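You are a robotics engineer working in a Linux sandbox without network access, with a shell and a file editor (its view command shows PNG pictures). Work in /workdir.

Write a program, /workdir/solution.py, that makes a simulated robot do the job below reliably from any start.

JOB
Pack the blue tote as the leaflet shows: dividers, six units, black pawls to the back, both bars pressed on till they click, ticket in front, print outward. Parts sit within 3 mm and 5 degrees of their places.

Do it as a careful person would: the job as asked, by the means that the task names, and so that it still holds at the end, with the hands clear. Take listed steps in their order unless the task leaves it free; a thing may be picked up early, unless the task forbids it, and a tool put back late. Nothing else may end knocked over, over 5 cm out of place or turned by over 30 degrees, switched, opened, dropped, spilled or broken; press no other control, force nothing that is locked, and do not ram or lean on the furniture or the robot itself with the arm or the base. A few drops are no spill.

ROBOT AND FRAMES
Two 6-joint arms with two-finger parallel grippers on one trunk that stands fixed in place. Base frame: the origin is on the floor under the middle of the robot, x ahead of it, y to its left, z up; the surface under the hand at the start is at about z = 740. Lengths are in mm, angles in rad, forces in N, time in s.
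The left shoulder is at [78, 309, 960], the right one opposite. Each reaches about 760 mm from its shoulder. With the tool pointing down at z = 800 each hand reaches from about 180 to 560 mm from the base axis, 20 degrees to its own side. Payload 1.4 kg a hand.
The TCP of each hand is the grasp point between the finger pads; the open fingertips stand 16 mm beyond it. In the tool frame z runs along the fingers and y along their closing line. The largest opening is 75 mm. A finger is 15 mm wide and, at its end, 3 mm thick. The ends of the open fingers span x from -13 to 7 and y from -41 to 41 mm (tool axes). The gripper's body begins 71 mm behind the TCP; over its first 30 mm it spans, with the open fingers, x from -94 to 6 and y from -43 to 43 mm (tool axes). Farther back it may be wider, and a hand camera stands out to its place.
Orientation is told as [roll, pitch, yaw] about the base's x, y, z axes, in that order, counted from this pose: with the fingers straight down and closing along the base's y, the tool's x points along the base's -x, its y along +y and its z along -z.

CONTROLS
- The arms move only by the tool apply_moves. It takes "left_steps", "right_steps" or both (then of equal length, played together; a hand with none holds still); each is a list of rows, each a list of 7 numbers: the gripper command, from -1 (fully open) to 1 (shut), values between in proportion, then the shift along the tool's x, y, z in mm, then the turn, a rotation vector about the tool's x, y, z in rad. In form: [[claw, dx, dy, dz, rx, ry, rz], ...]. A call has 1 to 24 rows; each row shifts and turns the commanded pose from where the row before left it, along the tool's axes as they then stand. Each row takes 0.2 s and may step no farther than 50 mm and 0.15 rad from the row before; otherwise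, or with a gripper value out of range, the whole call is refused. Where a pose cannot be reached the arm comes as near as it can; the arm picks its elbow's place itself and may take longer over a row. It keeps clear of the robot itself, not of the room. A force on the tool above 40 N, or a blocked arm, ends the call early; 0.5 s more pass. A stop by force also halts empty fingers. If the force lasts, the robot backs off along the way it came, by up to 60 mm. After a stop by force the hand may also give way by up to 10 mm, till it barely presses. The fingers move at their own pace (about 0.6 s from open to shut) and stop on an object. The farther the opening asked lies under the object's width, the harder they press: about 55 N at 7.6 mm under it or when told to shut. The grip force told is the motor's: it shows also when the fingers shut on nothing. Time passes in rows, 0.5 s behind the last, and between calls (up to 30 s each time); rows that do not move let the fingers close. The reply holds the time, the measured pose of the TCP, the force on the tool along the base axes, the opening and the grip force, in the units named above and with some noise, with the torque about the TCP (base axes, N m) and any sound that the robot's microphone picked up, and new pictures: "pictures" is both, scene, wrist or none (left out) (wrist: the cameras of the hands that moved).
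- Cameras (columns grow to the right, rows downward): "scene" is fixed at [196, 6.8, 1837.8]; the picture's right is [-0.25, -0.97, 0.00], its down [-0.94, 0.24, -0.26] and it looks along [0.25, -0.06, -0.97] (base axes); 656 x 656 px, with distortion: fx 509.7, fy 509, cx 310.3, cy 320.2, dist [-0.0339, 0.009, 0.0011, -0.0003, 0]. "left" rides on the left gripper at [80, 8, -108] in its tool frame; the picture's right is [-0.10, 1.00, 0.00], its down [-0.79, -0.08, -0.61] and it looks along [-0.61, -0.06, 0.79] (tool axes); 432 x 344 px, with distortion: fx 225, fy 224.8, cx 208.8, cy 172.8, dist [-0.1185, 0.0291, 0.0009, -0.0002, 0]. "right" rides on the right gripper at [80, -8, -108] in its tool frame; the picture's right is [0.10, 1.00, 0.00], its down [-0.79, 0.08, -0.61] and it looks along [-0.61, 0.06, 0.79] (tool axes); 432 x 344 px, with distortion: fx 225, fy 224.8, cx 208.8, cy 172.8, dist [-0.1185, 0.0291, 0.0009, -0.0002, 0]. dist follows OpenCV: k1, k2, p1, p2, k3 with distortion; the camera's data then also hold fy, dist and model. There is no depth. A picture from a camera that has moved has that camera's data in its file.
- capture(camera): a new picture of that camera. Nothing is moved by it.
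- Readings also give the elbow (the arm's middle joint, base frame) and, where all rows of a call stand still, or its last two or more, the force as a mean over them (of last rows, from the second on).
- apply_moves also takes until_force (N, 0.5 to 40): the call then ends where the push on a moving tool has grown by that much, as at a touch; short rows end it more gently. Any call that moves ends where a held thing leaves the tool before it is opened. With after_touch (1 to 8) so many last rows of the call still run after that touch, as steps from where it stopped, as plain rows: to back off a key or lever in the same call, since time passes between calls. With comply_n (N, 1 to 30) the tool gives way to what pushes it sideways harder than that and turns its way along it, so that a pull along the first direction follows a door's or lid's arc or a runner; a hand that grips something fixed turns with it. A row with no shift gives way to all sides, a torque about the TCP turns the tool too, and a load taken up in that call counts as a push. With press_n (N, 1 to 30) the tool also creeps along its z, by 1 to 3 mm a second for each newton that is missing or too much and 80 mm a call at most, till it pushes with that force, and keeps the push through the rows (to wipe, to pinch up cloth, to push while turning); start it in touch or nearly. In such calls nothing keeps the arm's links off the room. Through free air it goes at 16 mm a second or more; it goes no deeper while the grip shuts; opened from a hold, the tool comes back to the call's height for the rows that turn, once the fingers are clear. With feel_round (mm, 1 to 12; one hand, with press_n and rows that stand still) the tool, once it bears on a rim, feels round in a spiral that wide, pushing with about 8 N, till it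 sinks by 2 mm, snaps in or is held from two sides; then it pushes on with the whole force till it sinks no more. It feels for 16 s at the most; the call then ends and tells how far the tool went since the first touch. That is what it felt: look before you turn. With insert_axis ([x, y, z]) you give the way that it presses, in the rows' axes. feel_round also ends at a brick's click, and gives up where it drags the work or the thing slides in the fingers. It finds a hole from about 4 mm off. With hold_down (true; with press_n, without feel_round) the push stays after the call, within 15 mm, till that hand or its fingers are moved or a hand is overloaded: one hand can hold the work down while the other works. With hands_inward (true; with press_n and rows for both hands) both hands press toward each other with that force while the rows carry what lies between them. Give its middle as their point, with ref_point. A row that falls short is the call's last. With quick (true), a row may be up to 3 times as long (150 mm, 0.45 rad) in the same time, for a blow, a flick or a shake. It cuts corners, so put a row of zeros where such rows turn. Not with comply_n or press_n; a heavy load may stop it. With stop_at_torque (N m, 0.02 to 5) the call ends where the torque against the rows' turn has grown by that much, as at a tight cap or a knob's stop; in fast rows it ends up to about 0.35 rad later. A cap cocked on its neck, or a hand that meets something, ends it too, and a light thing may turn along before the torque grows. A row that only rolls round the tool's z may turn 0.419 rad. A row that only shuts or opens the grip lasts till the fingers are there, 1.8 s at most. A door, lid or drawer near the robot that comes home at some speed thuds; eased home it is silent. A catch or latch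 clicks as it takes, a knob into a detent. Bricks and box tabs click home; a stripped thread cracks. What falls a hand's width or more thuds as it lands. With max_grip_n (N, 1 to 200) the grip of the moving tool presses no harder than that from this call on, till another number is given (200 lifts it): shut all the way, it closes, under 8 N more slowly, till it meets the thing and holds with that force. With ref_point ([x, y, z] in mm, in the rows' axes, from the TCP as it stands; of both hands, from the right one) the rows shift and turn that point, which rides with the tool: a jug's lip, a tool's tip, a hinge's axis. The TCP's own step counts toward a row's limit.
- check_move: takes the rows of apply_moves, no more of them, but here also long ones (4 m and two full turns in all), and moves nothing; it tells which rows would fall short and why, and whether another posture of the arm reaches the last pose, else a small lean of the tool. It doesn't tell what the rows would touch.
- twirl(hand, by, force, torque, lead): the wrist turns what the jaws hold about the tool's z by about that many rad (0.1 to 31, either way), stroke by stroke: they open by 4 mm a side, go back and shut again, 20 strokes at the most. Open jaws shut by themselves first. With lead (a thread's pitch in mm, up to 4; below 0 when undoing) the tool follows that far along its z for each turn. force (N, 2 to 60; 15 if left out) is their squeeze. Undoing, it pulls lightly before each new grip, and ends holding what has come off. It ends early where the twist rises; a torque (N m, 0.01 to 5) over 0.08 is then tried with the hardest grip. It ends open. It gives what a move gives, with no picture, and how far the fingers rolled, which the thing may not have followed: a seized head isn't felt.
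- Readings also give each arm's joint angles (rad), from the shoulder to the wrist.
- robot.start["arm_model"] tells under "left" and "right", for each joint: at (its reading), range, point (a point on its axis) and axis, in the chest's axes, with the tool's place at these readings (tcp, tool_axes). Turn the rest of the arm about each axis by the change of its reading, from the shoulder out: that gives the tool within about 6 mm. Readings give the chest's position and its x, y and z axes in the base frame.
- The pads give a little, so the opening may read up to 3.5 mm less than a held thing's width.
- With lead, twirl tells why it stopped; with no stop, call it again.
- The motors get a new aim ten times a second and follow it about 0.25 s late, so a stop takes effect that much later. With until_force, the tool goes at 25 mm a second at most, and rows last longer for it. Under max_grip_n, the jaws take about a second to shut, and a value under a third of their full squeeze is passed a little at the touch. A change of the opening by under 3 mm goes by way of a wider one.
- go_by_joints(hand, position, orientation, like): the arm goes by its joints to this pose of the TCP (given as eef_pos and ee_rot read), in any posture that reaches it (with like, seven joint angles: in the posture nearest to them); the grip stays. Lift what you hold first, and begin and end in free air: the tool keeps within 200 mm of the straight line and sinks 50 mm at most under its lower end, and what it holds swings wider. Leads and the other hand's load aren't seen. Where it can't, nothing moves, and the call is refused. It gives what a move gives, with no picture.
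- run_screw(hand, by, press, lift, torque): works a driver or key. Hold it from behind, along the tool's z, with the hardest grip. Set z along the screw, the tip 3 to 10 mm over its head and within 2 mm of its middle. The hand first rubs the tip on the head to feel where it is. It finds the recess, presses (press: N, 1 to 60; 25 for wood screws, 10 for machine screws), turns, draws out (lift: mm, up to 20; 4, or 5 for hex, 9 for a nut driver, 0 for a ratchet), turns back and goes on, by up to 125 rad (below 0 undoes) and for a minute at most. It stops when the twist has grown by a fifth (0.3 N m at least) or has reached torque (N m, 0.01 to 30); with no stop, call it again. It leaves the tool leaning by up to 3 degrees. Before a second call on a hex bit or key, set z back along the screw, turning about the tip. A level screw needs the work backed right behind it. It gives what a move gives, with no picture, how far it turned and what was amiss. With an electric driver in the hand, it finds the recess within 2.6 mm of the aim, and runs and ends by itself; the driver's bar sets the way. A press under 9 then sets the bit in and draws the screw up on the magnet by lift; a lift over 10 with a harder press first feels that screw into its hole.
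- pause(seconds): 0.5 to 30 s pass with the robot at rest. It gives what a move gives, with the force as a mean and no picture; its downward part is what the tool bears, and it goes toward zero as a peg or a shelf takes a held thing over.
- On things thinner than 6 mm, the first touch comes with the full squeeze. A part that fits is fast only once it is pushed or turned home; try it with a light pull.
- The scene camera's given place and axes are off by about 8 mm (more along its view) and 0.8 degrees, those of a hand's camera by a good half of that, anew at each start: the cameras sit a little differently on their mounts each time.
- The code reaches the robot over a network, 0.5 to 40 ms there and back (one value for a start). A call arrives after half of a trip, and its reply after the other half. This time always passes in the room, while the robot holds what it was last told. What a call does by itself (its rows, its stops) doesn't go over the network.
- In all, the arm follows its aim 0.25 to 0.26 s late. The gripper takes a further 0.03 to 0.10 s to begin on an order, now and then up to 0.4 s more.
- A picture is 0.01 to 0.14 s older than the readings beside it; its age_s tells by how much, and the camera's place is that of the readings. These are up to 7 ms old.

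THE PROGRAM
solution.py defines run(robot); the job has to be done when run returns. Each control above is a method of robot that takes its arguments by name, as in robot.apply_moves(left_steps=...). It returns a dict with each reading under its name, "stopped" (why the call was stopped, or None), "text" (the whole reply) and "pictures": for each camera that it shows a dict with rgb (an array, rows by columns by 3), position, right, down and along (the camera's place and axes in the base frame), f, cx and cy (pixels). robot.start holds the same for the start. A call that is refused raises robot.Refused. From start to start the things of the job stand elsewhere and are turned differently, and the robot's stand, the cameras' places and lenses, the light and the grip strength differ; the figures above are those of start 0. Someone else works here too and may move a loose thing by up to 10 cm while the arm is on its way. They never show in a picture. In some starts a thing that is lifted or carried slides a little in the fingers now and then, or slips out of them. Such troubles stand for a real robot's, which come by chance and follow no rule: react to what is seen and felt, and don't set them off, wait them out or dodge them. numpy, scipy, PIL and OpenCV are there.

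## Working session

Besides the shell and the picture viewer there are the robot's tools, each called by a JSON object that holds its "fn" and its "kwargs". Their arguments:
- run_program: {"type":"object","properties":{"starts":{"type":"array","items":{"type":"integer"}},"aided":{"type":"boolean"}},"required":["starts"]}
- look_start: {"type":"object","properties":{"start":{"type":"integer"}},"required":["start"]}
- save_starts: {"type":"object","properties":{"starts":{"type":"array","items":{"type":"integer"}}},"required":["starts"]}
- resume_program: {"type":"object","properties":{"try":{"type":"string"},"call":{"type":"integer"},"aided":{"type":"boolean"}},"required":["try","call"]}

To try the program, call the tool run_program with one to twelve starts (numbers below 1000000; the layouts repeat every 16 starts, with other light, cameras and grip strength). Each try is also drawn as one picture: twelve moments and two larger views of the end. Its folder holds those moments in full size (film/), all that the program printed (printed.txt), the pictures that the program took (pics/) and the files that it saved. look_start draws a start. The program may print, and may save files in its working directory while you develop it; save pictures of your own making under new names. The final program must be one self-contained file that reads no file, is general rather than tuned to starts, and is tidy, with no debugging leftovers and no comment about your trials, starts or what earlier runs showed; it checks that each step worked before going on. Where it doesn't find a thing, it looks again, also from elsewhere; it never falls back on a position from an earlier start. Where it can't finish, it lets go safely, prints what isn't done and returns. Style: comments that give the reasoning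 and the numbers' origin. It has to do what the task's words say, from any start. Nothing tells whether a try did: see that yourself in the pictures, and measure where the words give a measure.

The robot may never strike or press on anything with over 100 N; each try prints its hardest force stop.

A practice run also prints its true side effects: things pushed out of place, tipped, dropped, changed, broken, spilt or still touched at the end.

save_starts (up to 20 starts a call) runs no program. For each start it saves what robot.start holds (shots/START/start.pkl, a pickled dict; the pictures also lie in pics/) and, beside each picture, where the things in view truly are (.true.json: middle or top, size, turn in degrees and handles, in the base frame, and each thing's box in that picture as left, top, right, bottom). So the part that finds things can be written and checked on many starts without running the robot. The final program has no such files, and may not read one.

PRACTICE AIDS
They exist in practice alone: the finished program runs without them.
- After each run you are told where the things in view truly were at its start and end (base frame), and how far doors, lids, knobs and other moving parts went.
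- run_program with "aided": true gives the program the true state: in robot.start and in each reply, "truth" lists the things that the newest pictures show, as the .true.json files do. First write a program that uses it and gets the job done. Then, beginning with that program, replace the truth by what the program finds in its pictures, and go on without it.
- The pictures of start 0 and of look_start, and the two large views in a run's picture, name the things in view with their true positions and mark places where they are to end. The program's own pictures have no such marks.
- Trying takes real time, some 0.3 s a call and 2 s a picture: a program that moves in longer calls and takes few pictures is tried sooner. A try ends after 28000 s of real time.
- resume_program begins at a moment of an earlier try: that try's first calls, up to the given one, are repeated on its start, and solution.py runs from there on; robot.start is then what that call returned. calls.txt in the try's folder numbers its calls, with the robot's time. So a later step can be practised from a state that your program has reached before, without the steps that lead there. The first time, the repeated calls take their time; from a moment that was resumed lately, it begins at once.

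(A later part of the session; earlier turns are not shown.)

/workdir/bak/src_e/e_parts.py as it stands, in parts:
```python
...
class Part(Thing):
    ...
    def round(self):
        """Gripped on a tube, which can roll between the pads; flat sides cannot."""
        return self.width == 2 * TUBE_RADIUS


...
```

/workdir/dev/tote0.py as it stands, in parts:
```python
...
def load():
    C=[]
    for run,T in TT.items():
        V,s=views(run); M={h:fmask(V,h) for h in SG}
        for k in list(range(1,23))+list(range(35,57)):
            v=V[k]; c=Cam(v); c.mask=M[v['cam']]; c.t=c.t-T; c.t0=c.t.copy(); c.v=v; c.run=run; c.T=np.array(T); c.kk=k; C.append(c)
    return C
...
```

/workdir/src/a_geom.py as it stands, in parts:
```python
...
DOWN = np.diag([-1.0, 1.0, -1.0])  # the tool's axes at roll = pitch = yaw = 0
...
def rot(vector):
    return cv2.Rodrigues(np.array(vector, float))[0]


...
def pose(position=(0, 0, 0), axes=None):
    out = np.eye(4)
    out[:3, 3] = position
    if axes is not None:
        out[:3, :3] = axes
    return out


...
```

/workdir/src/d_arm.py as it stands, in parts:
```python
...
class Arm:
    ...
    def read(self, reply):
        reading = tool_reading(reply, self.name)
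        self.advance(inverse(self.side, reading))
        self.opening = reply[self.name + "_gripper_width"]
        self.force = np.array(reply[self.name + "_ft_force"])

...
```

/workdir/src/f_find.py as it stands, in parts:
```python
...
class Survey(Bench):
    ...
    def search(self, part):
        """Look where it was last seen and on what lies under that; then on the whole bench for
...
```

```bash
cd /workdir/runs; awk -F'[][ ]' '$2>=135 && $2<=245' 033_start66/log.txt | cut -c1-175
```

```text
[137 263s] see#69 True short:0.72 tote:0.89 rack:1.00 doubt 3.3 [-0.1 -0.7 -0.1] r[-0.   0.  -0.1]
[139 266s]   move right by [ -0.1  -0.5 -44.7] err [ 1.9 -0.1  0.7] r[ 0.  -0.2 -0.1] F [ 1.   0.1 -0.3] 
[140 266s] see#70 True short:0.95 tote:0.88 rack:1.00 doubt 1.4 [0.6 0.1 0.2] r[-0.  -0.1 -0. ]
[141 269s]   move right by [  0.4   0.2 -29.7] err [-0.7  0.1 -0.8] r[ 0.   0.2 -0. ] F [0.2 0.8 0.4] 
[141 269s]   aim True in 0: 0.5 -> [ 0.5 -0.2 -0.  -0.  -0.   0. ]
[142 271s]   land 0 err [0.3 0.3 1.7] F [-3.3 -0.9 -0.2] 
[144 274s]   move right by [ 0.  0. 78.] err [ 0.3 -0.4  0.6] r[-0.   0.3 -0. ] F [ 0.3  0.5 -0.1] 
[144 274s]   width 2.0
[150 280s] see#71 True tote:0.81 doubt 1.3 [-0.3 -0.6  0. ] r[0.  0.1 0.1]
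[150 280s] see#72 True tote:0.88 doubt 1.2 [ 0.2 -0.8 -0. ] r[-0.1 -0.  -0.1]
[150 280s] see#73 True short:0.74 doubt 3.7 [-2.1 -0.   0.2] r[-0.  -0.5 -0. ]
[150 280s] see#74 True short:0.98 doubt 1.7 [-0.   0.1  0.2] r[-0.1  0.2 -0.2]
[150 280s]   load True [ -3.6 -44.   85.2] r[ 0.  -0.2 -0. ] inhand [ 1.9  0.1 -0.8  0.2 -0.4  0.2]
[151 283s]   move right by [  5.6   0.7 -15.4] err [-0.4 -0.2 -3.4] r[-0.   0.3  0. ] F [ 0.1  0.8 -1.7] 
[153 283s] see#75 True tote:0.81 doubt 0.9 [ 0.   0.  -0.1] r[ 0. -0.  0.]
[153 283s] see#76 True tote:0.85 doubt 0.8 [0.1 0.5 0.3] r[ 0.1 -0.1  0. ]
[153 283s] see#77 True short:0.87 doubt 1.2 [-0.1 -0.1  0.5] r[ 0.  0. -0.]
[153 283s] see#78 True short:0.95 doubt 0.6 [ 0. -0. -0.] r[ 0.  0. -0.]
[153 283s]   load True [  1.9 -43.4  66.6] r[ 0.6 -0.6 -0.1] inhand [ 2.   0.1 -1.4  0.2 -0.3  0.3]
[153 283s]   aim True in 0: 0.3 -> [ 0.1  0.3  0.   0.1 -0.2 -0.  -0.1 -0.1  0.1]
[154 286s]   land 1 err [-0.3 -0.  -0.6 -0.3  0.4 -0.1] F [-0.5 -0.7  0.7] 
[155 288s]   move right by [ 0.1 -0.  -5. ] err [ 0.8  0.3 -0.7] r[-0.  -0.1 -0.1] F [ 1.1 -0.1 -1.4] 
[156 289s]   move right by [-0.8 -0.3 -0. ] err [0.9 0.8 1.8] r[ 0.2 -0.2 -0.1] F [1.7 0.8 0.3] 
[157 291s]   move right by [-0.9 -0.8 -5.1] err [-0.7  0.3 -0.8] r[ 0.1 -0.1  0.1] F [-2.  -0.7 -0.9] 
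[158 293s]   move right by [ 0.7 -0.3 -5. ] err [1.  0.9 0.8] r[ 0.2 -0.3  0. ] F [-0.2 -0.3 -0.3] 
[159 294s]   move right by [-1.  -0.9 -0.1] err [1.2 0.9 0.3] r[ 0.2 -0.3  0. ] F [-0.6 -0.9 -1.1] 
[160 296s]   move right by [-1.2 -0.9 -5.1] err [1.4 0.8 2.3] r[ 0.2 -0.3  0. ] F [-1.6 -0.5 -1.1] 
[161 298s]   move right by [-1.4 -0.8 -0.1] err [1.3 0.8 0.1] r[ 0.2 -0.3  0. ] F [-0.4  0.1 -1.2] 
[162 299s]   move right by [-1.3 -0.8 -5.1] err [1.4 0.5 4.5] r[ 0.2 -0.2 -0. ] F [1.2 1.  1.2] 
[163 301s]   move right by [-1.4 -0.5 -0.1] err [1.1 1.  0.2] r[ 0.2 -0.3  0. ] F [-1.1 -1.3 -2.4] 
[164 303s]   move right by [-1.1 -1.  -8.1] err [1.1 0.6 6.5] r[ 0.2 -0.3 -0.1] F [ 1.8 -0.1  3.4] 
[164 303s]   lowered False 30.0 [ 1.2  0.7 37.3  1.2  0.9 36.3] F [ 1.8 -0.1  3.4]
[166 303s] see#79 True tote:0.78 doubt 0.9 [-0.   0.1 -0.1] r[0. 0. 0.]
[166 303s] see#80 True tote:0.86 doubt 1.0 [-0.5  0.1 -0.5] r[0.  0.1 0. ]
[166 303s] see#81 True short:0.77 doubt 1.6 [ 0.6 -0.1  1.6] r[ 0.   0.6 -0. ]
[166 303s] see#82 True short:0.86 doubt 0.6 [ 0.  -0.  -0.2] r[ 0. -0. -0.]
[166 303s]   load True [  2.3 -43.8  42.8] r[ 0.3  0.2 -0. ] inhand [ 1.1  0.1 -2.6  0.1  0.2  0.3]
[167 306s]   move right by [ 0.   0.  42.5] err [-2.1 -1.  -2.1] r[-0.3  0.4 -0. ] F [-1.7 -1.3 -1.3] 
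[167 306s] TROUBLE the short divider does not go in
[171 310s] see#83 True tote:0.79 doubt 1.3 [-1.1 -0.  -0.3] r[ 0.  0. -0.]
[171 310s] see#84 True tote:0.82 doubt 0.8 [0.1 0.3 0.2] r[ 0.  -0.   0.1]
[171 310s] see#85 True short:0.90 doubt 3.6 [ 1.4  0.  -2. ] r[-0.  -0.6  0. ]
[171 310s] see#86 True short:0.91 doubt 0.7 [-0.   0.   0.1] r[-0.   0.1 -0. ]
[171 310s]   load True [  1.5 -44.6  82.1] r[ 0.   0.2 -0.1] inhand [ 0.3  0.1 -0.5  0.1 -0.3  0.4]
[172 312s]   move right by [  0.3   1.4 -12.2] err [-1.2 -0.3 -0.3] r[-0.4  0.4 -0. ] F [5.  1.9 1.5] 
[174 312s] see#87 True tote:0.81 doubt 0.9 [-0.2  0.1 -0. ] r[-0. -0. -0.]
[174 312s] see#88 True tote:0.85 doubt 0.8 [ 0.2 -0.3  0.5] r[-0.  -0.1 -0.1]
[174 312s] see#89 True short:0.90 doubt 1.2 [-0.2 -0.   0.2] r[0.  0.2 0. ]
[174 312s] see#90 True short:0.88 doubt 0.5 [ 0. -0. -0.] r[ 0.  0. -0.]
[174 312s]   load True [  1.1 -43.   69.1] r[ 0.2 -0.3  0.1] inhand [ 0.4  0.1 -0.8  0.1 -0.1  0.4]
[181 322s]   aim False in 7: 1.7 -> [ 1.1  0.4  0.2  1.   0.5 -0.2  0.3 -0.4 -0. ]
[182 324s]   land 1 err [-1.1  0.3  1.2 -1.1  0.1  2.8] F [-1.   0.  -1.2] 
[183 326s]   move right by [ 0.7 -0.4  0.1] err [-0.2  0.1  0.1] r[-0.3  0.3 -0. ] F [ 0.7  0.9 -0.8] 
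[184 327s]   move right by [ 0.2 -0.1 -4.9] err [-0.3  0.3  0.9] r[-0.1  0.2  0. ] F [ 2.2  1.4 -0.2] 
[185 329s]   move right by [ 0.3 -0.3 -4.9] err [-0.2  0.   1.9] r[ 0.1 -0.   0. ] F [ 0.   0.1 -0.4] 
[186 331s]   move right by [ 0.2 -0.  -5. ] err [-1.2 -0.4 -0.9] r[-0.2  0.4  0.1] F [-0.3 -0.2 -0.6] 
[187 332s]   move right by [1.2 0.4 0.1] err [-1.1 -0.1  0.2] r[-0.1  0.3  0.1] F [ 0.4 -0.1 -0.9] 
[188 334s]   move right by [ 1.1  0.1 -4.9] err [-0.5  0.2 -1.3] r[-0.  -0.1  0. ] F [-1.2  0.  -0.9] 
[189 336s]   move right by [ 0.5 -0.2 -5. ] err [0.7 0.5 1.7] r[ 0.  -0.1  0. ] F [ 0.   1.  -0.6] 
[190 337s]   move right by [-0.7 -0.5 -0. ] err [0.8 0.4 0.2] r[ 0.1 -0.2  0. ] F [ 0.5 -0.2 -0.5] 
[191 339s]   move right by [-0.8 -0.4 -5. ] err [ 0.2 -0.8 -3.2] r[-0.2  0.3 -0.1] F [-0.5 -0.6 -0.4] 
[192 341s]   move right by [-0.2  0.8  0.1] err [0.9 0.4 0.2] r[-0.  0.  0.] F [ 0.8 -0.5 -1.3] 
[193 342s]   move right by [-0.9 -0.4  1.9] err [1.  0.6 0.4] r[ 0.1 -0.3  0. ] F [ 3.2  2.1 -0.6] 
[193 342s]   lowered True 30.0 [ 1.3  0.8 30.8  1.3  0.7 29.7] F [ 3.2  2.1 -0.6]
[194 344s]   move right by [ -1.   -0.6 -14.1] err [0.6 0.1 0.3] r[ 0.1 -0.2 -0. ] F [ 1.   0.9 -1.4] 
[195 347s]   move right by [ -0.6  -0.1 -14.1] err [0.4 0.4 5. ] r[ 0.1 -0.2  0. ] F [1.2 2.1 1.7] 
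[196 348s]   move right by [ -0.4  -0.4 -12.5] err [ 0.4  0.3 11.4] r[ 0.1 -0.2  0. ] F [1.6 0.9 4.7] 
[196 348s]   lowered False -5 [0.6 0.4 6.8 0.6 0.3 5.9] F [1.6 0.9 4.7]
[198 348s] see#91 True tote:0.80 doubt 0.9 [ 0.2  0.2 -0.1] r[-0.  0.  0.]
[198 348s] see#92 True tote:0.85 doubt 1.1 [-0.2  0.1 -0.2] r[0. 0. 0.]
[198 348s] see#93 True short:0.69 doubt 1.6 [ 0.3  0.  -0.6] r[ 0.  -0.8 -0. ]
[198 348s] see#94 False short:0.53 doubt 0.6 [ 0.  0. -0.] r[0. 0. 0.]
[198 348s]   load True [  1.  -44.1  10.4] r[ 0.2 -1.1 -0. ] inhand [ 0.2  0.1 -0.2  0.1 -0.9  0.4]
[199 352s]   move right by [ 0.   0.  76.6] err [-0.9 -0.5 -1.2] r[-0.1  0.2 -0. ] F [-2.9 -1.4 -1.9] 
[199 352s] TROUBLE the short divider does not go in
[205 359s] see#95 True tote:0.83 doubt 1.4 [ 0.6 -1.   0.4] r[-0.  -0.1 -0.1]
[205 359s] see#96 True tote:0.82 doubt 0.9 [ 0.4 -0.3  0.2] r[-0.  -0.1  0. ]
[205 359s] see#97 True short:0.77 doubt 3.5 [ 0.4 -0.  -2.7] r[-0.  -1.2 -0. ]
[205 359s] see#98 True short:0.91 doubt 0.6 [ 0.  -0.1 -0.1] r[-0.  -0.1  0. ]
[205 359s]   load True [  1.6 -42.7  82.4] r[-0.1 -1.2 -0. ] inhand [ 0.4  0.   2.6  0.1 -2.2  0.3]
[206 362s]   move right by [  2.5  -0.7 -13. ] err [1.1 0.3 0.7] r[ 0.2 -0.5 -0.1] F [-3.  -2.  -1.6] 
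[208 362s] see#99 True tote:0.84 doubt 0.9 [ 0. -0. -0.] r[ 0. -0. -0.]
[208 362s] see#100 True tote:0.85 doubt 0.8 [-0.3  0.5 -0.2] r[0.  0.  0.1]
[208 362s] see#101 True short:0.78 doubt 1.2 [ 0.2 -0.   0.2] r[-0. -0.  0.]
[208 362s] see#102 True short:0.91 doubt 0.5 [ 0.  -0.  -0.1] r[-0.  -0.1  0. ]
[208 362s]   load True [  6.  -42.7  70.7] r[ 0.7 -1.6 -0.1] inhand [ 0.2 -0.   2.7  0.2 -2.2  0.3]
[212 368s]   aim True in 4: 1.6 -> [-0.2  0.5 -0.1 -0.2  0.5  0.1 -0.   0.1  0. ]
[213 370s]   land 1 err [0.7 0.1 3.  0.7 0.1 2. ] F [-3.8 -1.9  0.3] 
[214 372s]   move right by [-0.5  0.2 -5.1] err [2.8 0.9 2.6] r[ 0.4 -0.8 -0.1] F [ 1.2  1.  -0.6] 
[214 372s]   lowered False 30.0 [ 3.4  1.3 57.3  3.4  1.5 54.5] F [ 1.2  1.  -0.6]
[216 372s] see#103 True tote:0.84 doubt 0.9 [-0.  -0.2  0. ] r[-0.  0.  0.]
[216 372s] see#104 True tote:0.85 doubt 0.8 [-0.3 -0.1 -0.2] r[-0.   0.1 -0. ]
[216 372s] see#105 True short:0.81 doubt 1.7 [-0.3 -0.1  1.5] r[0.  0.8 0. ]
[216 372s] see#106 True short:0.78 doubt 0.5 [ 0.1 -0.  -0.2] r[-0.  -0.1  0. ]
[216 372s]   load True [  4.6 -43.   61.4] r[ 0.4 -0.1  0.1] inhand [ 0.2 -0.1  1.4  0.2 -1.5  0.3]
[217 374s]   move right by [ 0.   0.  23.7] err [-0.6 -0.4  1.8] r[ 0.  -0.1 -0.1] F [-1.1  0.1 -0.5] 
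[217 374s] TROUBLE the short divider does not go in
[223 379s] see#107 True tote:0.79 doubt 1.2 [-0.3  0.  -0.1] r[0. 0. 0.]
[223 379s] see#108 True tote:0.81 doubt 0.9 [ 0.2 -0.1  0.2] r[-0. -0.  0.]
[223 379s] see#109 True short:0.86 doubt 3.6 [-1.5  0.  -1.3] r[ 0. -1. -0.]
[223 379s] see#110 True short:0.93 doubt 0.6 [ 0. -0.  0.] r[-0. -0. -0.]
[223 379s]   load True [ -2.4 -44.5  82. ] r[ 0.  -0.9 -0. ] inhand [ 1.9 -0.1  2.3  0.2 -2.4  0.3]
[224 382s]   move right by [  3.8   1.2 -12.4] err [-0.4  0.2 -0. ] r[ 0.1 -0.3  0.1] F [ 1.5 -0.4 -0.6] 
[226 382s] see#111 True tote:0.80 doubt 0.9 [ 0.  0. -0.] r[0. 0. 0.]
[226 382s] see#112 True tote:0.85 doubt 0.8 [-0.   0.2 -0. ] r[ 0. -0.  0.]
[226 382s] see#113 True short:0.80 doubt 1.2 [ 0.3 -0.1  0.5] r[-0.   0.2 -0. ]
[226 382s] see#114 True short:0.90 doubt 0.5 [ 0. -0. -0.] r[-0. -0.  0.]
[226 382s]   load True [  1.9 -42.5  70.1] r[ 0.7 -1.1  0. ] inhand [ 1.5 -0.1  2.   0.2 -2.3  0.3]
[226 382s]   aim True in 0: 0.3 -> [-0.  -0.3  0.  -0.  -0.2 -0.  -0.1 -0.  -0. ]
[227 384s]   land 1 err [ 0.1 -0.5  0.3  0.1 -0.2  0.3] F [-3.  -0.2 -1.1] 
[228 386s]   move right by [-0.2  0.6 -5. ] err [ 0.7 -0.3  0.2] r[ 0.2 -0.3 -0. ] F [0.  1.  0.4] 
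[229 388s]   move right by [-0.7  0.3 -0.1] err [-0.6 -0.6  0. ] r[0.1 0.  0.1] F [ 0.3 -1.  -0.7] 
[230 389s]   move right by [ 0.6  0.6 -5. ] err [1.4 0.6 2.2] r[ 0.1 -0.4 -0.1] F [-0.6  0.3  0.3] 
[231 391s]   move right by [-1.4 -0.6 -0.1] err [-0.9 -0.6 -0.6] r[-0.   0.4 -0.1] F [-1.4 -0.8 -0.4] 
[232 393s]   move right by [ 0.9  0.6 -4.9] err [-0.1  0.3 -1. ] r[ 0.1  0.  -0. ] F [ 2.3  0.6 -0.4] 
[233 394s]   move right by [ 0.1 -0.3 -5. ] err [-0.7 -0.4 -1.5] r[-0.1  0.2 -0. ] F [ 1.9  0.7 -0.7] 
[234 396s]   move right by [0.7 0.4 0.1] err [ 0.8 -0.2  0.3] r[ 0.1 -0.1 -0.1] F [2.  1.  0.3] 
[235 398s]   move right by [-0.8  0.2 -6. ] err [ 0.  -0.3 -0.8] r[-0.   0.1 -0.1] F [2.4 0.6 0.4] 
[235 398s]   lowered True 30.0 [-0.1 -0.4 29.1 -0.1  0.1 29.4] F [2.4 0.6 0.4]
[236 400s]   move right by [ -0.    0.3 -14. ] err [-0.6 -1.  -1.8] r[-0.   0.1 -0.1] F [ 1.3  1.5 -1.8] 
[237 402s]   move right by [  0.6   1.  -14. ] err [-0.1  0.6  1.7] r[ 0.1 -0.2 -0. ] F [ 2.   0.2 -0.4] 
[238 403s]   move right by [ 0.1 -0.6 -6.2] err [0.8 0.8 5.8] r[ 0.1 -0.4  0.1] F [-0.3 -0.6  1.1] 
[238 403s]   lowered True -5 [ 1.1  1.   1.3  1.1  0.8 -0. ] F [-0.3 -0.6  1.1]
[240 403s] see#115 True tote:0.76 doubt 0.9 [-0.   0.1 -0.1] r[ 0. -0.  0.]
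[240 403s] see#116 True tote:0.83 doubt 1.1 [ 0.   0.3 -0. ] r[ 0.1 -0.   0.1]
[240 403s] see#117 True short:0.63 doubt 1.5 [-0.4 -0.1  1.6] r[0.  0.5 0. ]
[240 403s] see#118 True short:1.00 doubt 0.5 [ 0.  -0.  -0.2] r[ 0.  -0.1  0. ]
[240 403s]   load True [ -0.4 -44.1   6.2] r[0.1 0.1 0. ] inhand [ 1.5 -0.1  0.6  0.2 -1.9  0.3]
[242 407s]   move right by [ 0.  0. 55.] err [-0.4 -0.1  0.5] r[-0.   0.1  0.1] F [ 1.9  1.9 -0.1] 
[245 408s] see#119 True tote:0.77 doubt 0.9 [-0.1  0.  -0.1] r[ 0. -0. -0.]
[245 408s] see#120 True tote:0.84 doubt 0.8 [ 0.  -0.2  0.2] r[-0. -0. -0.]
[245 408s] see#121 True short:0.71 doubt 1.4 [-0.  -0.2  1.6] r[ 0.5  0.  -0. ]
[245 408s] see#122 True short:0.87 doubt 2.1 [-0.   0.5  0.7] r[-0.6 -0.1  0.1]
[245 408s] INSERTED True
[245 408s] TRUTH short divider [452.0, -79.0, 769.0] 0.0 0 [744.0, 794.0] tote ([451.0, -34.0], -90.0) | est [  0.  -44.3   6.2] r[-0.1 -0.   0.1]
[245 408s] PICK left unit [473.7 197.9] 1 tip [ 2.  -2.4 36.7] lean 35
```

```bash
cd /workdir/runs; w(){ echo "== $1"; awk -F'[][ ]' -v a=$2 -v b=$3 '$2>=a && $2<=b' $1/log.txt | grep -v "see#.*tote:0\.[0-9]* doubt" | cut -c1-165; }; w 029_start43 96 101; w 029_start45 106 110; w 032_start61 106 111;  w 033_start66 440 466
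```

```text
== 029_start43
[101 205s] see#52 True short:0.84 doubt 3.2 [-6. -0. -3.] r[0.  6.6 0.1]
[101 205s] see#53 True short:0.61 doubt 2.9 [ 0.2 -0.1 -0.2] r[ 0.1 -0.1  0.2]
[101 205s]   load True [-4.6 44.7 84.6] r[0.4 6.1 0.6] inhand [ 6.5 -0.1 -0.7 -0.2  6.4 -0.1]
== 029_start45
[110 236s] see#52 True short:0.71 doubt 2.9 [-6.4 -0.1 -8.5] r[-0.   9.4 -0.1]
[110 236s] see#53 True short:0.91 doubt 2.3 [ 0.1  0.1 -0. ] r[-0.  -0.1 -0.1]
[110 236s]   load True [-7.7 44.8 77. ] r[-0.1  9.4 -0.3] inhand [8.8 0.1 5.7 0.1 9.3 0.2]
== 032_start61
[111 236s] see#55 True short:0.84 doubt 3.0 [-4.5 -0.  -5.6] r[-0.   4.8  0. ]
[111 236s] see#56 True short:0.84 doubt 2.2 [ 0.1  0.  -0. ] r[ 0. -0. -0.]
[111 236s]   load True [-6.  45.5 80.2] r[0.1 5.1 0.2] inhand [ 5.9  0.   3.8 -0.   4.8  0. ]
== 033_start66
[440 746s]   land 3.5 err [-0.4  1.  -0.8 -0.5  0.7 -0.6 -0.2  0.7 -0.7] F [-2.6  2.7 -1.1] 
[442 749s]   move left by [ 0.  0. 55.] err [-0.1  0.3 -1.1] r[-0.1 -0.1 -0. ] F [-0.1 -0.2  0. ] 
[444 750s] SITS True [ 0.2  0.  -0. ] r[-0.   0.   0.2]
[444 750s] TRUTH unit [399.0, -34.0, 771.0] -179.0 0 [744.0, 798.0] tote ([451.0, -34.0], -90.0) | est [-48.5   0.    4. ] r[-0.   0.   0.2]
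[444 750s] PICK left unit [600.1 194.2] 179 tip [-0.6  3.5 34.1] lean -10
[451 765s]   move left by [  8.7   1.1 -42.8] err [-1.3  0.2 -3.7] r[-0.   0.6  0.1] F [ 3.4 -0.2 -0.1] 
[452 765s] see#179 True unit:0.64 doubt 1.5 [2.6 0.1 0.3] r[ 0.  -0.  -0.1]
[453 767s]   move left by [  5.1   0.4 -25.6] err [-3.2  0.4 -6. ] r[ 0.1  0.8 -0.3] F [-4.4  0.6 -0.9] 
[454 768s]   aim True in 1: 1.4 -> [-0.7 -0.3  0.   0.   0.2  0.2]
[455 770s]   land 0 err [-0.5  0.1  2.2] F [ 0.6 -0.7 -0.1] 
[457 774s]   robot: stopped in row 10 (left hand): the force on the tool passed its limit at 40 N (the readings are from after the stop); the commanded pose is now t
[457 774s] TROUBLE the left arm did not get there: stopped in row 10 (left hand): the force on the tool passed its limit at 40 N (the readings are from after the sto
[462 787s] see#181 True unit:0.92 doubt 5.3 [-0.1  1.   1. ] r[ 0.7  0.1 -0.2]
[462 787s]   load True [-53.7  95.3  76.8] r[ 2.5  2.1 -0.1] inhand [ 1.2  0.  -0.7 -0.   0.7  0.2]
[463 790s]   move left by [ 3.4 -4.   0.1] err [ 1.2 -2.1  2.8] r[-0.5 -0.4  0.1] F [ 0.7 -2.5 -0.2] 
[464 792s]   move left by [ -1.2   2.1 -20. ] err [ 1.2 -1.9  3.9] r[-0.5 -0.6  0. ] F [ 1.2 -1.8 -0.8] 
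[465 793s]   move left by [-1.2  1.9  0. ] err [-0.4  0.1  0.6] r[-0.1 -0.1  0.1] F [-1.3  2.3 -1.8] 
[466 796s]   move left by [  0.4  -0.1 -20. ] err [ 1.5 -2.   2.9] r[-0.5 -0.4 -0.2] F [ 2.1 -1.8 -0.2] 
```

```bash
cd /workdir/dev; cat > /tmp/a.py <<'E'
import pickle,numpy as np,sys,glob
np.set_printoptions(precision=2,suppress=True,linewidth=170)
for run,rng in (('033_start66',range(452,460)),):
    L=[x for x in pickle.load(open(f'/workdir/runs/{run}/log.pkl','rb')) if x[0]!='note']
    for i in rng:
        n,k,r=L[i]
        if n!='capture': print(i,n,r.get('left_eef_pos'),r.get('left_joint angles'),r.get('left_ft_force'),r.get('left_moment'),r.get('left_gripper_width'))
    print(L[457][2]['text'][-500:])
    print(np.array(L[457][1]['left_steps']))
E
python /tmp/a.py; cd ../runs; grep -c "force on the tool passed" 0[23]*/log.txt | grep -v ":0"; grep -l "passed its limit" 029*/log.txt
```

```text
453 apply_moves [612.0, 192.7, 798.9] [0.059, 1.211, 0.0, 0.712, 1.079, 1.375, 1.751] [-4.4, 0.6, -0.9] [-0.01, -0.06, 0.0] 41.9
454 apply_moves [613.5, 192.8, 797.9] [0.059, 1.215, 0.0, 0.71, 1.072, 1.375, 1.752] [4.3, -0.4, 0.0] [0.02, 0.0, 0.03] 41.9
455 apply_moves [613.4, 192.3, 803.4] [0.059, 1.204, 0.0, 0.71, 1.079, 1.375, 1.752] [0.6, -0.7, -0.1] [0.0, 0.01, 0.02] 41.9
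456 apply_moves [612.9, 192.1, 803.2] [0.059, 1.201, 0.0, 0.721, 1.072, 1.375, 1.752] [0.5, -0.4, 0.5] [-0.02, -0.01, -0.01] 24.5
457 apply_moves [615.8, 190.9, 813.8] [0.061, 1.251, 0.0, 0.572, 1.182, 1.375, 1.752] [-3.0, -0.1, -3.0] [0.02, 0.0, 0.0] 24.5
458 go_by_joints [622.3, 190.5, 829.2] [0.061, 1.211, 0.0, 0.599, 1.152, 1.375, 1.752] [-7.8, 0.7, 0.1] [0.0, -0.03, -0.01] 24.5
459 apply_moves [458.4, 102.5, 888.0] [0.367, 0.833, 0.0, 1.023, 1.251, 1.496, 0.724] [-3.1, -0.8, 0.2] [-0.06, 0.02, 0.05] 24.5
width: 74.4
right_finger_force: 0.0
right_joint angles: [-0.902, 0.0, 0.0, 1.745, 1.25, 1.571, -0.002]
right_elbow: [73.1, -316.8, 1222.6]
left joints allow a turn about the tool's z of: [0.175, -0.175]
chest position: [-0.0, -0.2, 960.1]
chest axes: [[1.0, 0.0, 0.0], [0.0, 1.0, 0.0], [0.0, 0.0, 1.0]]
stops so far: 1, the hardest at 40 N
stopped in row 10 (left hand): the force on the tool passed its limit at 40 N (the readings are from after the stop); the commanded pose is now the measured one
[[  1.    10.13  -7.05 -40.25   0.03   0.01   0.01]
 [  1.     3.13  -1.3  -14.25   0.     0.     0.  ]
 [  1.    -7.43  12.91  25.02  -0.07  -0.01  -0.01]
 [  1.     2.42  -0.87 -11.16  -0.    -0.    -0.  ]
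 [  1.     2.03  -0.72  -9.39  -0.    -0.    -0.  ]
 [  1.     1.47  -0.37  -6.92  -0.    -0.    -0.  ]
 [  1.     1.36  -0.68  -6.09   0.01   0.     0.  ]
 [  1.    10.08  -8.91 -41.73   0.08   0.01   0.02]
 [  1.     0.     0.     0.     0.     0.     0.  ]
 [  1.     0.     0.     0.     0.     0.     0.  ]
 [  1.    -5.42   3.52  23.59  -0.03  -0.01  -0.01]]
029_start50/log.txt:2
033_start66/log.txt:2
029_start50/log.txt
```

```bash
cd /workdir/runs; cat > /tmp/b.py <<'E'
import re,glob,numpy as np
rows=[]
for f in sorted(glob.glob('029*/log.txt')+glob.glob('03[123]*/log.txt')+glob.glob('017*/log.txt')):
    first=False
    for l in open(f):
        m=re.search(r'PICK (\w+) (\w+).*tip \[(.*?)\] lean (-?\d+)',l)
        if m: name=m.group(2); tip=np.array(m.group(3).split(),float); lean=int(m.group(4)); first=True; hand=m.group(1)
        m=re.search(r'\[(\d+) \d+s\]   load True.*inhand \[(.*?)\]',l)
        if m and first:
            first=False; d=np.array(m.group(2).split(),float)
            rows.append((f[:12],int(m.group(1)),name,hand,tip,lean,d))
print(len(rows))
for n in ('long','short','bar','ticket','unit'):
    R=[r for r in rows if r[2]==n]; D=np.array([r[6] for r in R]); print(n,len(R),'sd',D.std(0).round(1))
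    for r in R:
        if np.linalg.norm(r[6][:3])>4.5 or np.linalg.norm(r[6][3:])>3.5: print('   ',*r)
print([ (r[0][9:],r[4][0],round(50-r[4][2]+6.5*abs(np.sin(r[5]/57.3))),r[5],r[6][4]) for r in rows if r[2]=='long'])
E
python /tmp/b.py | sed 's/np.float64//g' | cut -c1-1800
```

```text
689
long 52 sd [1.2 0.1 1.3 0.1 0.4 0.1]
    017_start31/ 47 long right [-10.    0.   31.2] 30 [-4.3 -0.2 -3.1 -0.2 -0.7 -0. ]
short 100 sd [1.7 0.1 1.4 0.1 1.5 0.1]
    029_start43/ 101 short right [-20.    0.   31.7] 35 [ 6.5 -0.1 -0.7 -0.2  6.4 -0.1]
    029_start44/ 137 short right [-20.    0.   30.2] 20 [ 4.2 -0.1  2.6 -0.1  3.8 -0.2]
    029_start45/ 110 short left [-20.    0.   30.2] 20 [8.8 0.1 5.7 0.1 9.3 0.2]
    029_start50/ 197 short right [20.   0.  29.7] 15 [-0.9 -0.1  4.9 -0.  -3.9  0. ]
    032_start61/ 111 short left [-20.    0.   30.2] 20 [ 5.9  0.   3.8 -0.   4.8  0. ]
bar 94 sd [0.8 0.1 0.8 0.1 0.2 0.1]
ticket 46 sd [1.3 0.1 1.  0.1 0.5 0.1]
unit 397 sd [0.9 0.2 0.9 0.1 0.7 0.5]
    029_start48/ 261 unit left [ 1.2  0.2 33.6] 5 [ 4.5 -0.   2.3  0.   4.5  1.4]
[('16/', (-10.0), 22, 25, (0.0)), ('17/', (0.0), 22, 15, (-0.2)), ('18/', (0.0), 22, 10, (-0.3)), ('19/', (-10.0), 22, 30, (-0.2)), ('21/', (-10.0), 22, 20, (1.1)), ('22/', (-10.0), 22, 20, (-0.2)), ('23/', (-10.0), 22, 45, (0.4)), ('24/', (-10.0), 22, 30, (0.1)), ('26/', (-60.0), 16, 45, (-0.0)), ('29/', (-10.0), 22, 20, (0.7)), ('30/', (0.0), 22, 35, (0.2)), ('31/', (-10.0), 22, 30, (-0.7)), ('40/', (-10.0), 22, 30, (-0.4)), ('40/', (0.0), 22, 15, (0.8)), ('41/', (-10.0), 22, 35, (-0.0)), ('42/', (-60.0), 16, 45, (-0.3)), ('43/', (-20.0), 22, 40, (-0.1)), ('44/', (0.0), 22, 10, (-0.2)), ('45/', (-10.0), 22, 20, (1.1)), ('46/', (-10.0), 22, 35, (0.0)), ('47/', (-10.0), 22, 30, (-0.5)), ('48/', (0.0), 22, 30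, (-0.3)), ('49/', (0.0), 22, 15, (0.1)), ('50/', (0.0), 22, 15, (-0.2)), ('51/', (0.0), 22, 35, (0.0)), ('52/', (-10.0), 22, 25, (-0.3)), ('53/', (0.0), 22, 25, (0.1)), ('54/', (-10.0), 22, 20, (-0.2)), ('55/', (-30.0), 22, 40, (0.4)), ('54/', (-10.0), 22, 20, (-0.5)), ('56/', (-10.0), 22, 30, (-0.4)), ('57/', (-10.0), 22, 35, (-0.1)), ('58/', (-60.0), 16, 45, (-0.4)), ('59/', (-20.0), 22, 40, (-0.2)), ('60/', (0.0), 22, 10, (-0.5)), ('61/', (-10.0), 22, 20, (-0.3)), ('62/', (-10.0), 22, 35, (-0.1)), ('63/', (-10.0), 22, 30, (-0.2)), ('64/', (0.0), 22, 30, (-0.2)), ('73/', (-10.0), 22, 35, (-0.3)), ('80/', (-10.0), 22, 25, (-0.1)), ('60/', (0.0), 22, 10, (-0.2)), ('65/', (0.0), 22, 15, (-0.0)), ('66/', (0.0), 22, 15, (-0.3)), ('67/', (0.0), 22, 35, (0.0)), ('68/', (-10.0), 22, 25, (-0.1)), ('69/', (0.0), 22, 25, (0.0)), ('70/', (-10.0), 22, 20, (0.0)), ('71/', (-30.0), 22, 40, (-0.0)), ('72/', (-10.0), 22, 30, (0.1)), ('75/', (-20.0), 22, 40, (0.2)), ('76/', (0.0), 22, 10, (-0.2))]
```

```bash
cd /workdir/dev; cat > /tmp/a.py <<'E'
import pickle,numpy as np,sys,glob,collections
exec(open('/workdir/src/a_geom.py').read())
np.set_printoptions(precision=0,suppress=True,linewidth=170)
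S=collections.defaultdict(list)
for f in sorted(glob.glob('/workdir/runs/033*/log.pkl')):
    L=[x for x in pickle.load(open(f,'rb')) if x[0]!='note']
    tx=[t for t in L[0][2]['truth'] if 'tote' in t['name']]
    tx=tx[0]['centre'][0] if tx else 552
    last=L[0][2]; cur={'left':None,'right':None}; out=[]
    for n,k,r in L[1:]:
        if n=='capture': continue
        for h in ('left','right'):
            hold=last[h+'_finger_force']>20 and last[h+'_gripper_width']>0.4
            if hold and h+'_steps' in k:
                if cur[h] is None: cur[h]=dict(w=last[h+'_gripper_width'],x=1e9,z=0,t0=last['clock'])
                T=pose(last[h+'_eef_pos'],Rotation.from_euler('xyz',last[h+'_ee_rot']).as_matrix()@DOWN)
                for row in k[h+'_steps']:
                    T=T@pose(row[1:4],rot(row[4:])); cur[h]['x']=min(cur[h]['x'],T[0,3]-(tx-167)); cur[h]['z']=max(cur[h]['z'],T[2,3])
            if not hold and cur[h]:
                c=cur[h]; out.append(f"{c['w']:.0f}:{c['x']:.0f}/{c['z']-740:.0f}/{last['clock']-c['t0']:.0f}s"); cur[h]=None
        last=r
    print(f[-15:-8],' '.join(out))
E
python /tmp/a.py
```

```text
start60 2:131/161/58s 2:127/156/41s 2:174/155/38s 25:183/140/28s 25:46/150/29s 24:211/165/22s 25:174/151/27s 24:39/154/31s 24:113/156/33s 17:115/147/32s 17:136/142/26s 1:34/173/39s
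start65 2:129/163/49s 2:136/146/38s 2:177/155/37s 24:162/147/30s 25:61/152/29s 24:178/148/31s 25:49/149/36s 24:105/172/28s 25:108/179/37s 17:124/141/39s 17:133/138/26s 1:45/171/37s
start66 2:124/156/48s 2:136/144/36s 2:177/163/133s 25:183/154/30s 25:78/182/26s 25:183/169/31s 25:213/155/19s 24:63/159/38s 25:46/156/35s 25:104/156/18s 24:106/202/43s 25:104/157/25s 17:130/142/30s 17:125/140/21s 1:45/171/36s
start67 2:115/168/46s 2:129/165/35s 2:138/162/36s 24:31/144/25s 24:35/175/22s 25:110/145/28s 24:108/160/16s 24:30/137/35s 25:34/178/24s 24:44/149/30s 25:50/140/30s 24:107/146/26s 24:32/157/29s 25:37/143/34s 17:108/145/28s 17:105/144/26s 0:35/174/34s
start68 2:113/159/48s 2:130/150/50s 2:133/149/35s 25:163/149/29s 24:63/150/26s 24:203/169/22s 25:40/159/28s 25:111/149/32s 25:54/162/23s 25:60/144/29s 17:110/138/35s 17:119/138/26s 1:37/173/36s
start69 2:131/162/41s 2:130/149/50s 2:136/152/43s 24:173/146/29s 25:52/145/27s 25:171/151/33s 25:49/146/32s 25:107/155/29s 25:103/169/28s 17:117/150/36s 17:134/143/28s 1:40/170/40s
start70 2:54/156/44s 2:85/150/41s 2:82/151/40s 24:129/143/37s 24:35/182/24s 25:-18/143/27s 24:16/151/26s 24:-30/139/27s 24:-8/139/26s 25:60/146/33s 25:-16/156/29s 25:-13/143/26s 17:64/140/34s 17:69/139/24s 1:-6/173/34s
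start71 2:91/160/40s 2:140/156/35s 2:134/154/32s 24:46/145/50s 24:114/163/22s 24:106/157/34s 24:44/140/22s 25:55/154/30s 24:213/169/30s 24:93/175/31s 25:40/163/29s 24:53/147/28s 17:113/159/109s 17:102/137/23s
start72 2:114/165/62s 2:125/160/49s 2:132/157/37s 24:171/152/30s 24:47/146/34s 25:101/154/19s 25:179/175/28s 24:167/149/31s 24:58/143/28s 24:105/158/15s 24:48/164/25s 25:52/143/29s 17:102/158/45s 17:124/143/31s 1:27/172/34s
start74 2:-69/266/17s
start75 2:100/159/41s 2:130/156/43s 2:136/159/42s 25:32/146/44s 24:118/168/20s 25:109/147/32s 25:10/142/30s 25:36/139/22s 24:212/162/28s 24:96/179/30s 24:27/159/23s 24:33/146/35s 17:111/139/40s 17:100/136/23s 1:34/177/36s
start76 2:30/164/48s 2:26/156/48s 2:73/157/44s 24:84/147/30s 24:-53/151/29s 24:110/164/21s 24:75/145/31s 25:-62/149/32s 24:12/161/29s 17:14/146/38s 17:34/140/24s 1:-67/172/41s
```

```bash
cd /workdir; cp -r src bak/src_g; cat dev/sub.py dev/ed.py dev/mk.sh dev/full.py; sed -n 95,297p src/b_shapes.py
```

```text
def sub(f,a,b,n=1):
    f='/workdir/'+f; s=open(f).read(); assert s.count(a)>=1,(f,a); open(f,'w').write(s.replace(a,b) if n==0 else s.replace(a,b,n))
def between(f,a,b,new):
    f='/workdir/'+f; s=open(f).read(); i=s.index(a); j=s.index(b,i) if b else len(s); open(f,'w').write(s[:i]+new+s[j:])
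from sub import *
f='src/f_find.py'
sub(f,'''        self.tote_lost = False

    def survey(self):
        for name, arm in self.arms.items():
            self.see([arm.view(self.robot.start["pictures"][name])], arm.parts)
        overview''','''        self.surveyed = self.tote_lost = False
        for name, arm in self.arms.items():  # the fingers show how each camera sits on its hand
            self.see([arm.view(robot.start["pictures"][name])], arm.parts)

    def survey(self):
        overview''')
sub(f,'''        self.find_shorts()

    def looks''','''        self.find_shorts()
        self.surveyed = True

    def looks''')
sub(f,'''    def find_lost(self):
''','''    def find_lost(self):
        """Find whatever is not located: at first, everything."""
        if not self.surveyed:
            self.survey()
''')
f='src/h_job.py'
sub(f,'''        self.steps = [("long divider", self.insert, [self.long], LONG_SEAT)]  # those still to do
''','''        self.steps = [("search for the parts", self.take_stock)]  # those still to do
        self.steps += [("long divider", self.insert, [self.long], LONG_SEAT)]
''')
sub(f,'''        self.survey()
        self.find_lost()
        self.spots = [unit.frame[:2, 3] for unit in self.units]
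''','')
sub(f,'''    def fetch(self''','''    def take_stock(self, attempt):
        self.find_lost()
        self.spots = [unit.frame[:2, 3] for unit in self.units]
        return True

    def fetch(self''')
#!/bin/bash
cd /workdir; cat src/[a-z]_*.py dev/log_head.py "$@" > solution.py; python -c "import ast;ast.parse(open('solution.py').read())"
def go(robot):
    j=Job(robot)
    try: j.pack(); P('DONE')
    except Trouble as e: P('GAVE UP',e); print('GAVE UP',e,[s[0] for s in j.steps][:1])
    j.let_go()
run=logged(go)
        return points[np.unique(np.round(points / 3), axis=0, return_index=True)[1]]

    def distance(self, points):
        """A lower bound of each point's distance from the shape (below 0: inside)."""
        heights = points @ self.planes[:, :3].T + self.planes[:, 3]
        return np.maximum.reduceat(heights, self.firsts, 1).min(1)


def ring(x, y, radius, count):
    angles = np.arange(count) * 2 * np.pi / count
    return np.c_[x + radius * np.cos(angles), y + radius * np.sin(angles)]


def finger_shape(sign, carriage):
    """A finger in the tool's frame, at opening 0: a blade that thickens toward its root.

    The corners were triangulated from the hand cameras' pictures at several openings.
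    The finger on the camera's side has its carriage in front.
    """
    shape, mirror = Shape(), np.array([1, sign, 1])
    tip, bend = (6, 2.9, 16.5), (6.3, 7.5, -10.9)
    knee, top = ((5.5, 24, -48.5), (3.1, 25.7, -68)) if carriage else ((6.4, 24.9, -53.1), (6.4, 25, -61.2))
    heel, flank, root = (-7, -0.3, 14), (-29.4, 1, -10.9), (-75, 3.6, -62)
    shape.hull(mirror * [tip, (6, 0, 16.5), heel, (-7, 2.4, 14), bend, (6.3, 0, -10.9), flank,
                         (-29.4, 6.5, -10.9)], "black")
    shape.hull(mirror * [bend, (6.3, 0, -10.9), flank, knee, top, (top[0], 2, top[2]), root,
                         (-75, *top[1:]), (-75, 2, top[2])], "black")
    for start, end in ((tip, bend), (bend, knee), (knee, top), (heel, root), (top, (-30, *top[1:]))):
        trim = 0.1 * np.subtract(end, start)
        shape.line(mirror * (start + trim), mirror * (end - trim), spacing=3)
    if carriage:
        shape.box((1, 5), (-35 * sign, 20 * sign), (-70, -61.6), "black")
        shape.line((5, -35 * sign, -70), (5, -35 * sign, -66), spacing=2)
    return shape


def palm_shape(side):
    """The gripper's body (sizes from the task), the wrist, and the camera on its stalk."""
    shape = Shape()
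    shape.box((-94, 1), (-43, 43), (-101, -70.5), "black")
    shape.line((1, -32 * side, -70.5), (1, -5 * side, -70.5), spacing=3)
    shape.cylinder(-44, 0, 33, (-200, -101), "black")
    shape.box((-20, 80), (8 * side - 9, 8 * side + 9), (-132, -116), "black")
    shape.hull(place(pose((80, 8 * side, -108), rot((0, -0.657, 0))),
                     list(itertools.product((-14, 14), (-14, 14), (-26, -1)))), "black")
    return shape


TABLE_Z = 740.0  # given in the task

# The tote, measured on close-up pictures. Its frame lies in the middle of its
# underside, x toward the back (the leaflet), y to the left.
TOTE_X, TOTE_Y, TOTE_RIM = 106.0, 134.4, 64.0
WALL, FLOOR = 2.5, 4.0
SLOT_Y, SLOT_TOP, POCKET_TOP = 44.5, 58.0, 55.0
SOCKET_X, SOCKET_Y = 114.0, 89.0


def tote_shape():
    shape = Shape()
    shape.box((-TOTE_X, TOTE_X), (-TOTE_Y, TOTE_Y), (0, FLOOR), "blue")
    in_x, in_y = TOTE_X - WALL, TOTE_Y - WALL
    for s in (1, -1):
        shape.box((s * in_x, s * TOTE_X), (-TOTE_Y, TOTE_Y), (0, TOTE_RIM), "blue")
        shape.box((-TOTE_X, TOTE_X), (s * in_y, s * TOTE_Y), (0, TOTE_RIM), "blue")
        shape.line((s * TOTE_X, -128, TOTE_RIM), (s * TOTE_X, 128, TOTE_RIM), 1.5, 8)
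        shape.line((s * in_x, -126, TOTE_RIM), (s * in_x, 126, TOTE_RIM), 0.5, 8)
        shape.line((-98, s * in_y, TOTE_RIM), (98, s * in_y, TOTE_RIM), 0.5, 8)
        shape.box((-70, 70), (s * TOTE_Y, s * 144.6), (59, TOTE_RIM), "blue")  # the handle
        shape.line((-66, s * 144.6, TOTE_RIM), (66, s * 144.6, TOTE_RIM), 0.7, 8)
        shape.box((-112, -TOTE_X), (s * 32, s * 41), (10, POCKET_TOP), "blue")  # the pocket's side
        shape.box((-5, 5), (s * 126.5, s * in_y), (FLOOR, SLOT_TOP), "blue")  # ribs
        for t in (1, -1):
            shape.box((s * 98, s * in_x), (t * 39.5, t * 49.5), (FLOOR, SLOT_TOP), "blue")
            shape.line((t * 74, s * TOTE_Y, TOTE_RIM), (t * 102, s * TOTE_Y, TOTE_RIM), 0.7, 7)
            shape.line((t * 70, s * 137, TOTE_RIM), (t * 70, s * 143, TOTE_RIM), 0.4, 3)
            shape.line((s * 105.7, t * 134.1, 10), (s * 105.7, t * 134.1, 58), 0.3, 8)
            shape.cylinder(s * SOCKET_X, t * SOCKET_Y, 8.2, (48, TOTE_RIM), "blue")
            shape.circle(s * SOCKET_X, t * SOCKET_Y, TOTE_RIM, 8.2)
            shape.circle(s * SOCKET_X, t * SOCKET_Y, TOTE_RIM, 4.1, 0.7, 12)
    shape.box((-112, -TOTE_X), (-41, 41), (10, 19), "blue")
    return shape


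# A unit's frame lies under its tube, x toward the side of the pawl.
UNIT_LEGS, UNIT_BODY, UNIT_TOP, UNIT_RADIUS, TUBE_RADIUS = 15.8, 28.5, 54.0, 32.3, 12.6
PAWL = (28.3, -18.8)


def unit_shape():
    shape, radius = Shape(), UNIT_RADIUS
    angles = np.linspace(-np.pi / 2, np.pi / 2, 13)
    arc = radius * np.c_[np.cos(angles), np.sin(angles)]
    front = np.array([(-38.2, radius), (-43.7, 18), (-45.2, 0), (-44.7, -20), (-49.3, -radius)])
    shape.prism(np.r_[arc, front[:4], [(-44.7, -radius)]], (UNIT_LEGS, UNIT_BODY), "white")
    shape.prism([front[3], front[4], (-40, -radius)], (UNIT_LEGS, UNIT_BODY), "white")
    front = np.c_[[np.interp(np.arange(13) / 3, range(5), column) for column in front.T]].T
    for z, weight in ((UNIT_BODY, 1.0), (UNIT_LEGS, 0.5)):
        for outline in (arc[:7], arc[6:], front):
            shape.curve(np.c_[outline, np.full(len(outline), z)], weight)
        for s in (1, -1):
            shape.line((-34, s * radius, z), (-2, s * radius, z), weight, 4)
    for (x, y), top, outer, inner in (((0, 0), UNIT_TOP + 0.5, TUBE_RADIUS, 10.65), (PAWL, 35.9, 13.5, 11.7)):
        shape.cylinder(x, y, outer, (UNIT_BODY, top), "white")
        shape.cylinder(x, y, inner, (top - 1, top + 0.05), "grey")  # the dark hollow
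        shape.circle(x, y, top, outer, 0.5)
        shape.circle(x, y, top, inner)
    shape.cylinder(*PAWL, 8.5, (35, 36.0), "black")
    return shape


# The frames of dividers and ticket lie in the middle of their lower edges, x along them.
LONG, SHORT, DIVIDER_HEIGHT, DIVIDER_THICKNESS = 262.0, 205.0, 50.0, 3.0
TICKET_SIZE, TICKET_THICKNESS = 74.0, 2.0


def divider_shape(length):
    """The long divider has two notches from above, a short one has one from below."""
    shape, end, half, top = Shape(), length / 2, DIVIDER_THICKNESS / 2, DIVIDER_HEIGHT
    notches = [-SLOT_Y, SLOT_Y] if length == LONG else [0.0]
    mouth = top if length == LONG else 0.0
    ends = np.reshape([-end, *(x + d for x in notches for d in (-2, 2)), end], (-1, 2))
    shape.box((-end, end), (-half, half), (top / 2, top - mouth), "grey")
    for xs in ends:
        shape.box(xs, (-half, half), (top / 2, mouth), "grey")
    for y in (half, -half):
        for low, high in ends:
            shape.line((low + 5, y, top), (high - 5, y, top))
            shape.line((low + 5, y, 0), (high - 5, y, 0), 0.3, 9)
        for s in (1, -1):
            shape.line((s * end, y, 14), (s * end, y, top - 2), 1.0, 4)
            for x in notches:
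                shape.line((x + 2 * s, y, top / 2), (x + 2 * s, y, abs(mouth - 7)), 0.4, 4)
    return shape


def ticket_shape():
    """The print, with its green band on top, is on the side of +y."""
    shape, end, half, band = Shape(), TICKET_SIZE / 2, TICKET_THICKNESS / 2, 56.0
    shape.box((-end, end), (-half, half), (0, TICKET_SIZE), "white")
    shape.box((-end, end), (half, half + 0.05), (band, TICKET_SIZE - 0.3), "green")
    shape.line((-34, half, band), (34, half, band), 1.0, 5)
    for y in (half, -half):
        shape.line((-34, y, TICKET_SIZE), (34, y, TICKET_SIZE), 1.0, 5)
        shape.line((-34, y, 0), (34, y, 0), 0.5, 5)
        for s in (1, -1):
            shape.line((s * end, y, 2), (s * end, y, band - 2), 1.0, 5)
            shape.line((s * end, y, band + 2), (s * end, y, TICKET_SIZE - 2), 0.5, 4)
    return shape


# A bar's frame lies in the middle of its underside, x along it.
BAR_END, BAR_WIDTH, BAR_HEIGHT, PIN_LENGTH = 124.0, 18.0, 12.0, 10.0


def bar_shape():
    shape, half, corner = Shape(), BAR_WIDTH / 2, 5.0
    angles = np.linspace(0, np.pi / 2, 4)
    quarter = np.c_[BAR_END - corner + corner * np.cos(angles), half - corner + corner * np.sin(angles)]
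    nose = np.r_[quarter[::-1], quarter * [1, -1]]
    shape.prism(np.r_[nose, -nose], (0, BAR_HEIGHT), "yellow")
    for s in (1, -1):
        shape.cylinder(s * SOCKET_X, 0, 4.0, (-PIN_LENGTH, 0), "yellow")
        for z, weight in ((BAR_HEIGHT, 1.0), (0.0, 0.3)):
            shape.curve(np.c_[s * nose, np.full(len(nose), z)], weight)
            for t in (1, -1):
                shape.line((t * 3, s * half, z), (t * 116, s * half, z), 0.7 * weight, 7)
    return shape


# The rack's frame lies on the table under the middle of its plate, with the tote's axes.
RACK_TOP, CLIP_TOP = 12.0, 27.0
RACK_FROM_TOTE = (-12.0, -272.5)
LONG_ROW, SHORT_ROWS, BAR_ROWS = 4.5, (80.5, 42.5), (-33.5, -73.5)
SHORT_X, TICKET_CLIP = 35.0, (-112.0, 59.5)


def rack_shape():
    shape, x, y = Shape(), 146.0, 98.0
    shape.box((-x, x), (-y, y), (2.5, RACK_TOP), "plate")
    for s in (1, -1):
        for z, weight in ((RACK_TOP, 1.0), (2.5, 0.4)):
            shape.line((s * x, -90, z), (s * x, 90, z), weight, 8)
            shape.line((-138, s * y, z), (138, s * y, z), weight, 10)
    for row, middle in itertools.product((LONG_ROW, *SHORT_ROWS), (-25, 96)):
        for s in (1, -1):
            shape.box((middle - 8, middle + 8), (row + s * 1.8, row + s * 4), (RACK_TOP, CLIP_TOP), "plate")
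    for s in (1, -1):
        shape.box(TICKET_CLIP[0] + s * np.array([1.3, 4]), TICKET_CLIP[1] + np.array([-22.5, 22.5]),
                  (RACK_TOP, CLIP_TOP), "plate")
    return shape


def surroundings_shape():
    """Only to keep clear of, in the tote's frame: the leaning leaflet with its prop, the
    foot of the wall, and what lies on the benches to each side."""
    shape = Shape()
    for x in range(149, 281, 12):
        shape.box((x, 300), (-285, 175), (0, 2 * (x + 6 - 147)), "other")
    shape.box((335, 400), (-900, 900), (0, 60), "other")
    for ys in ((420, 900), (-900, -435)):
        shape.box((-330, 300), ys, (0, 60), "other")
    return shape
```

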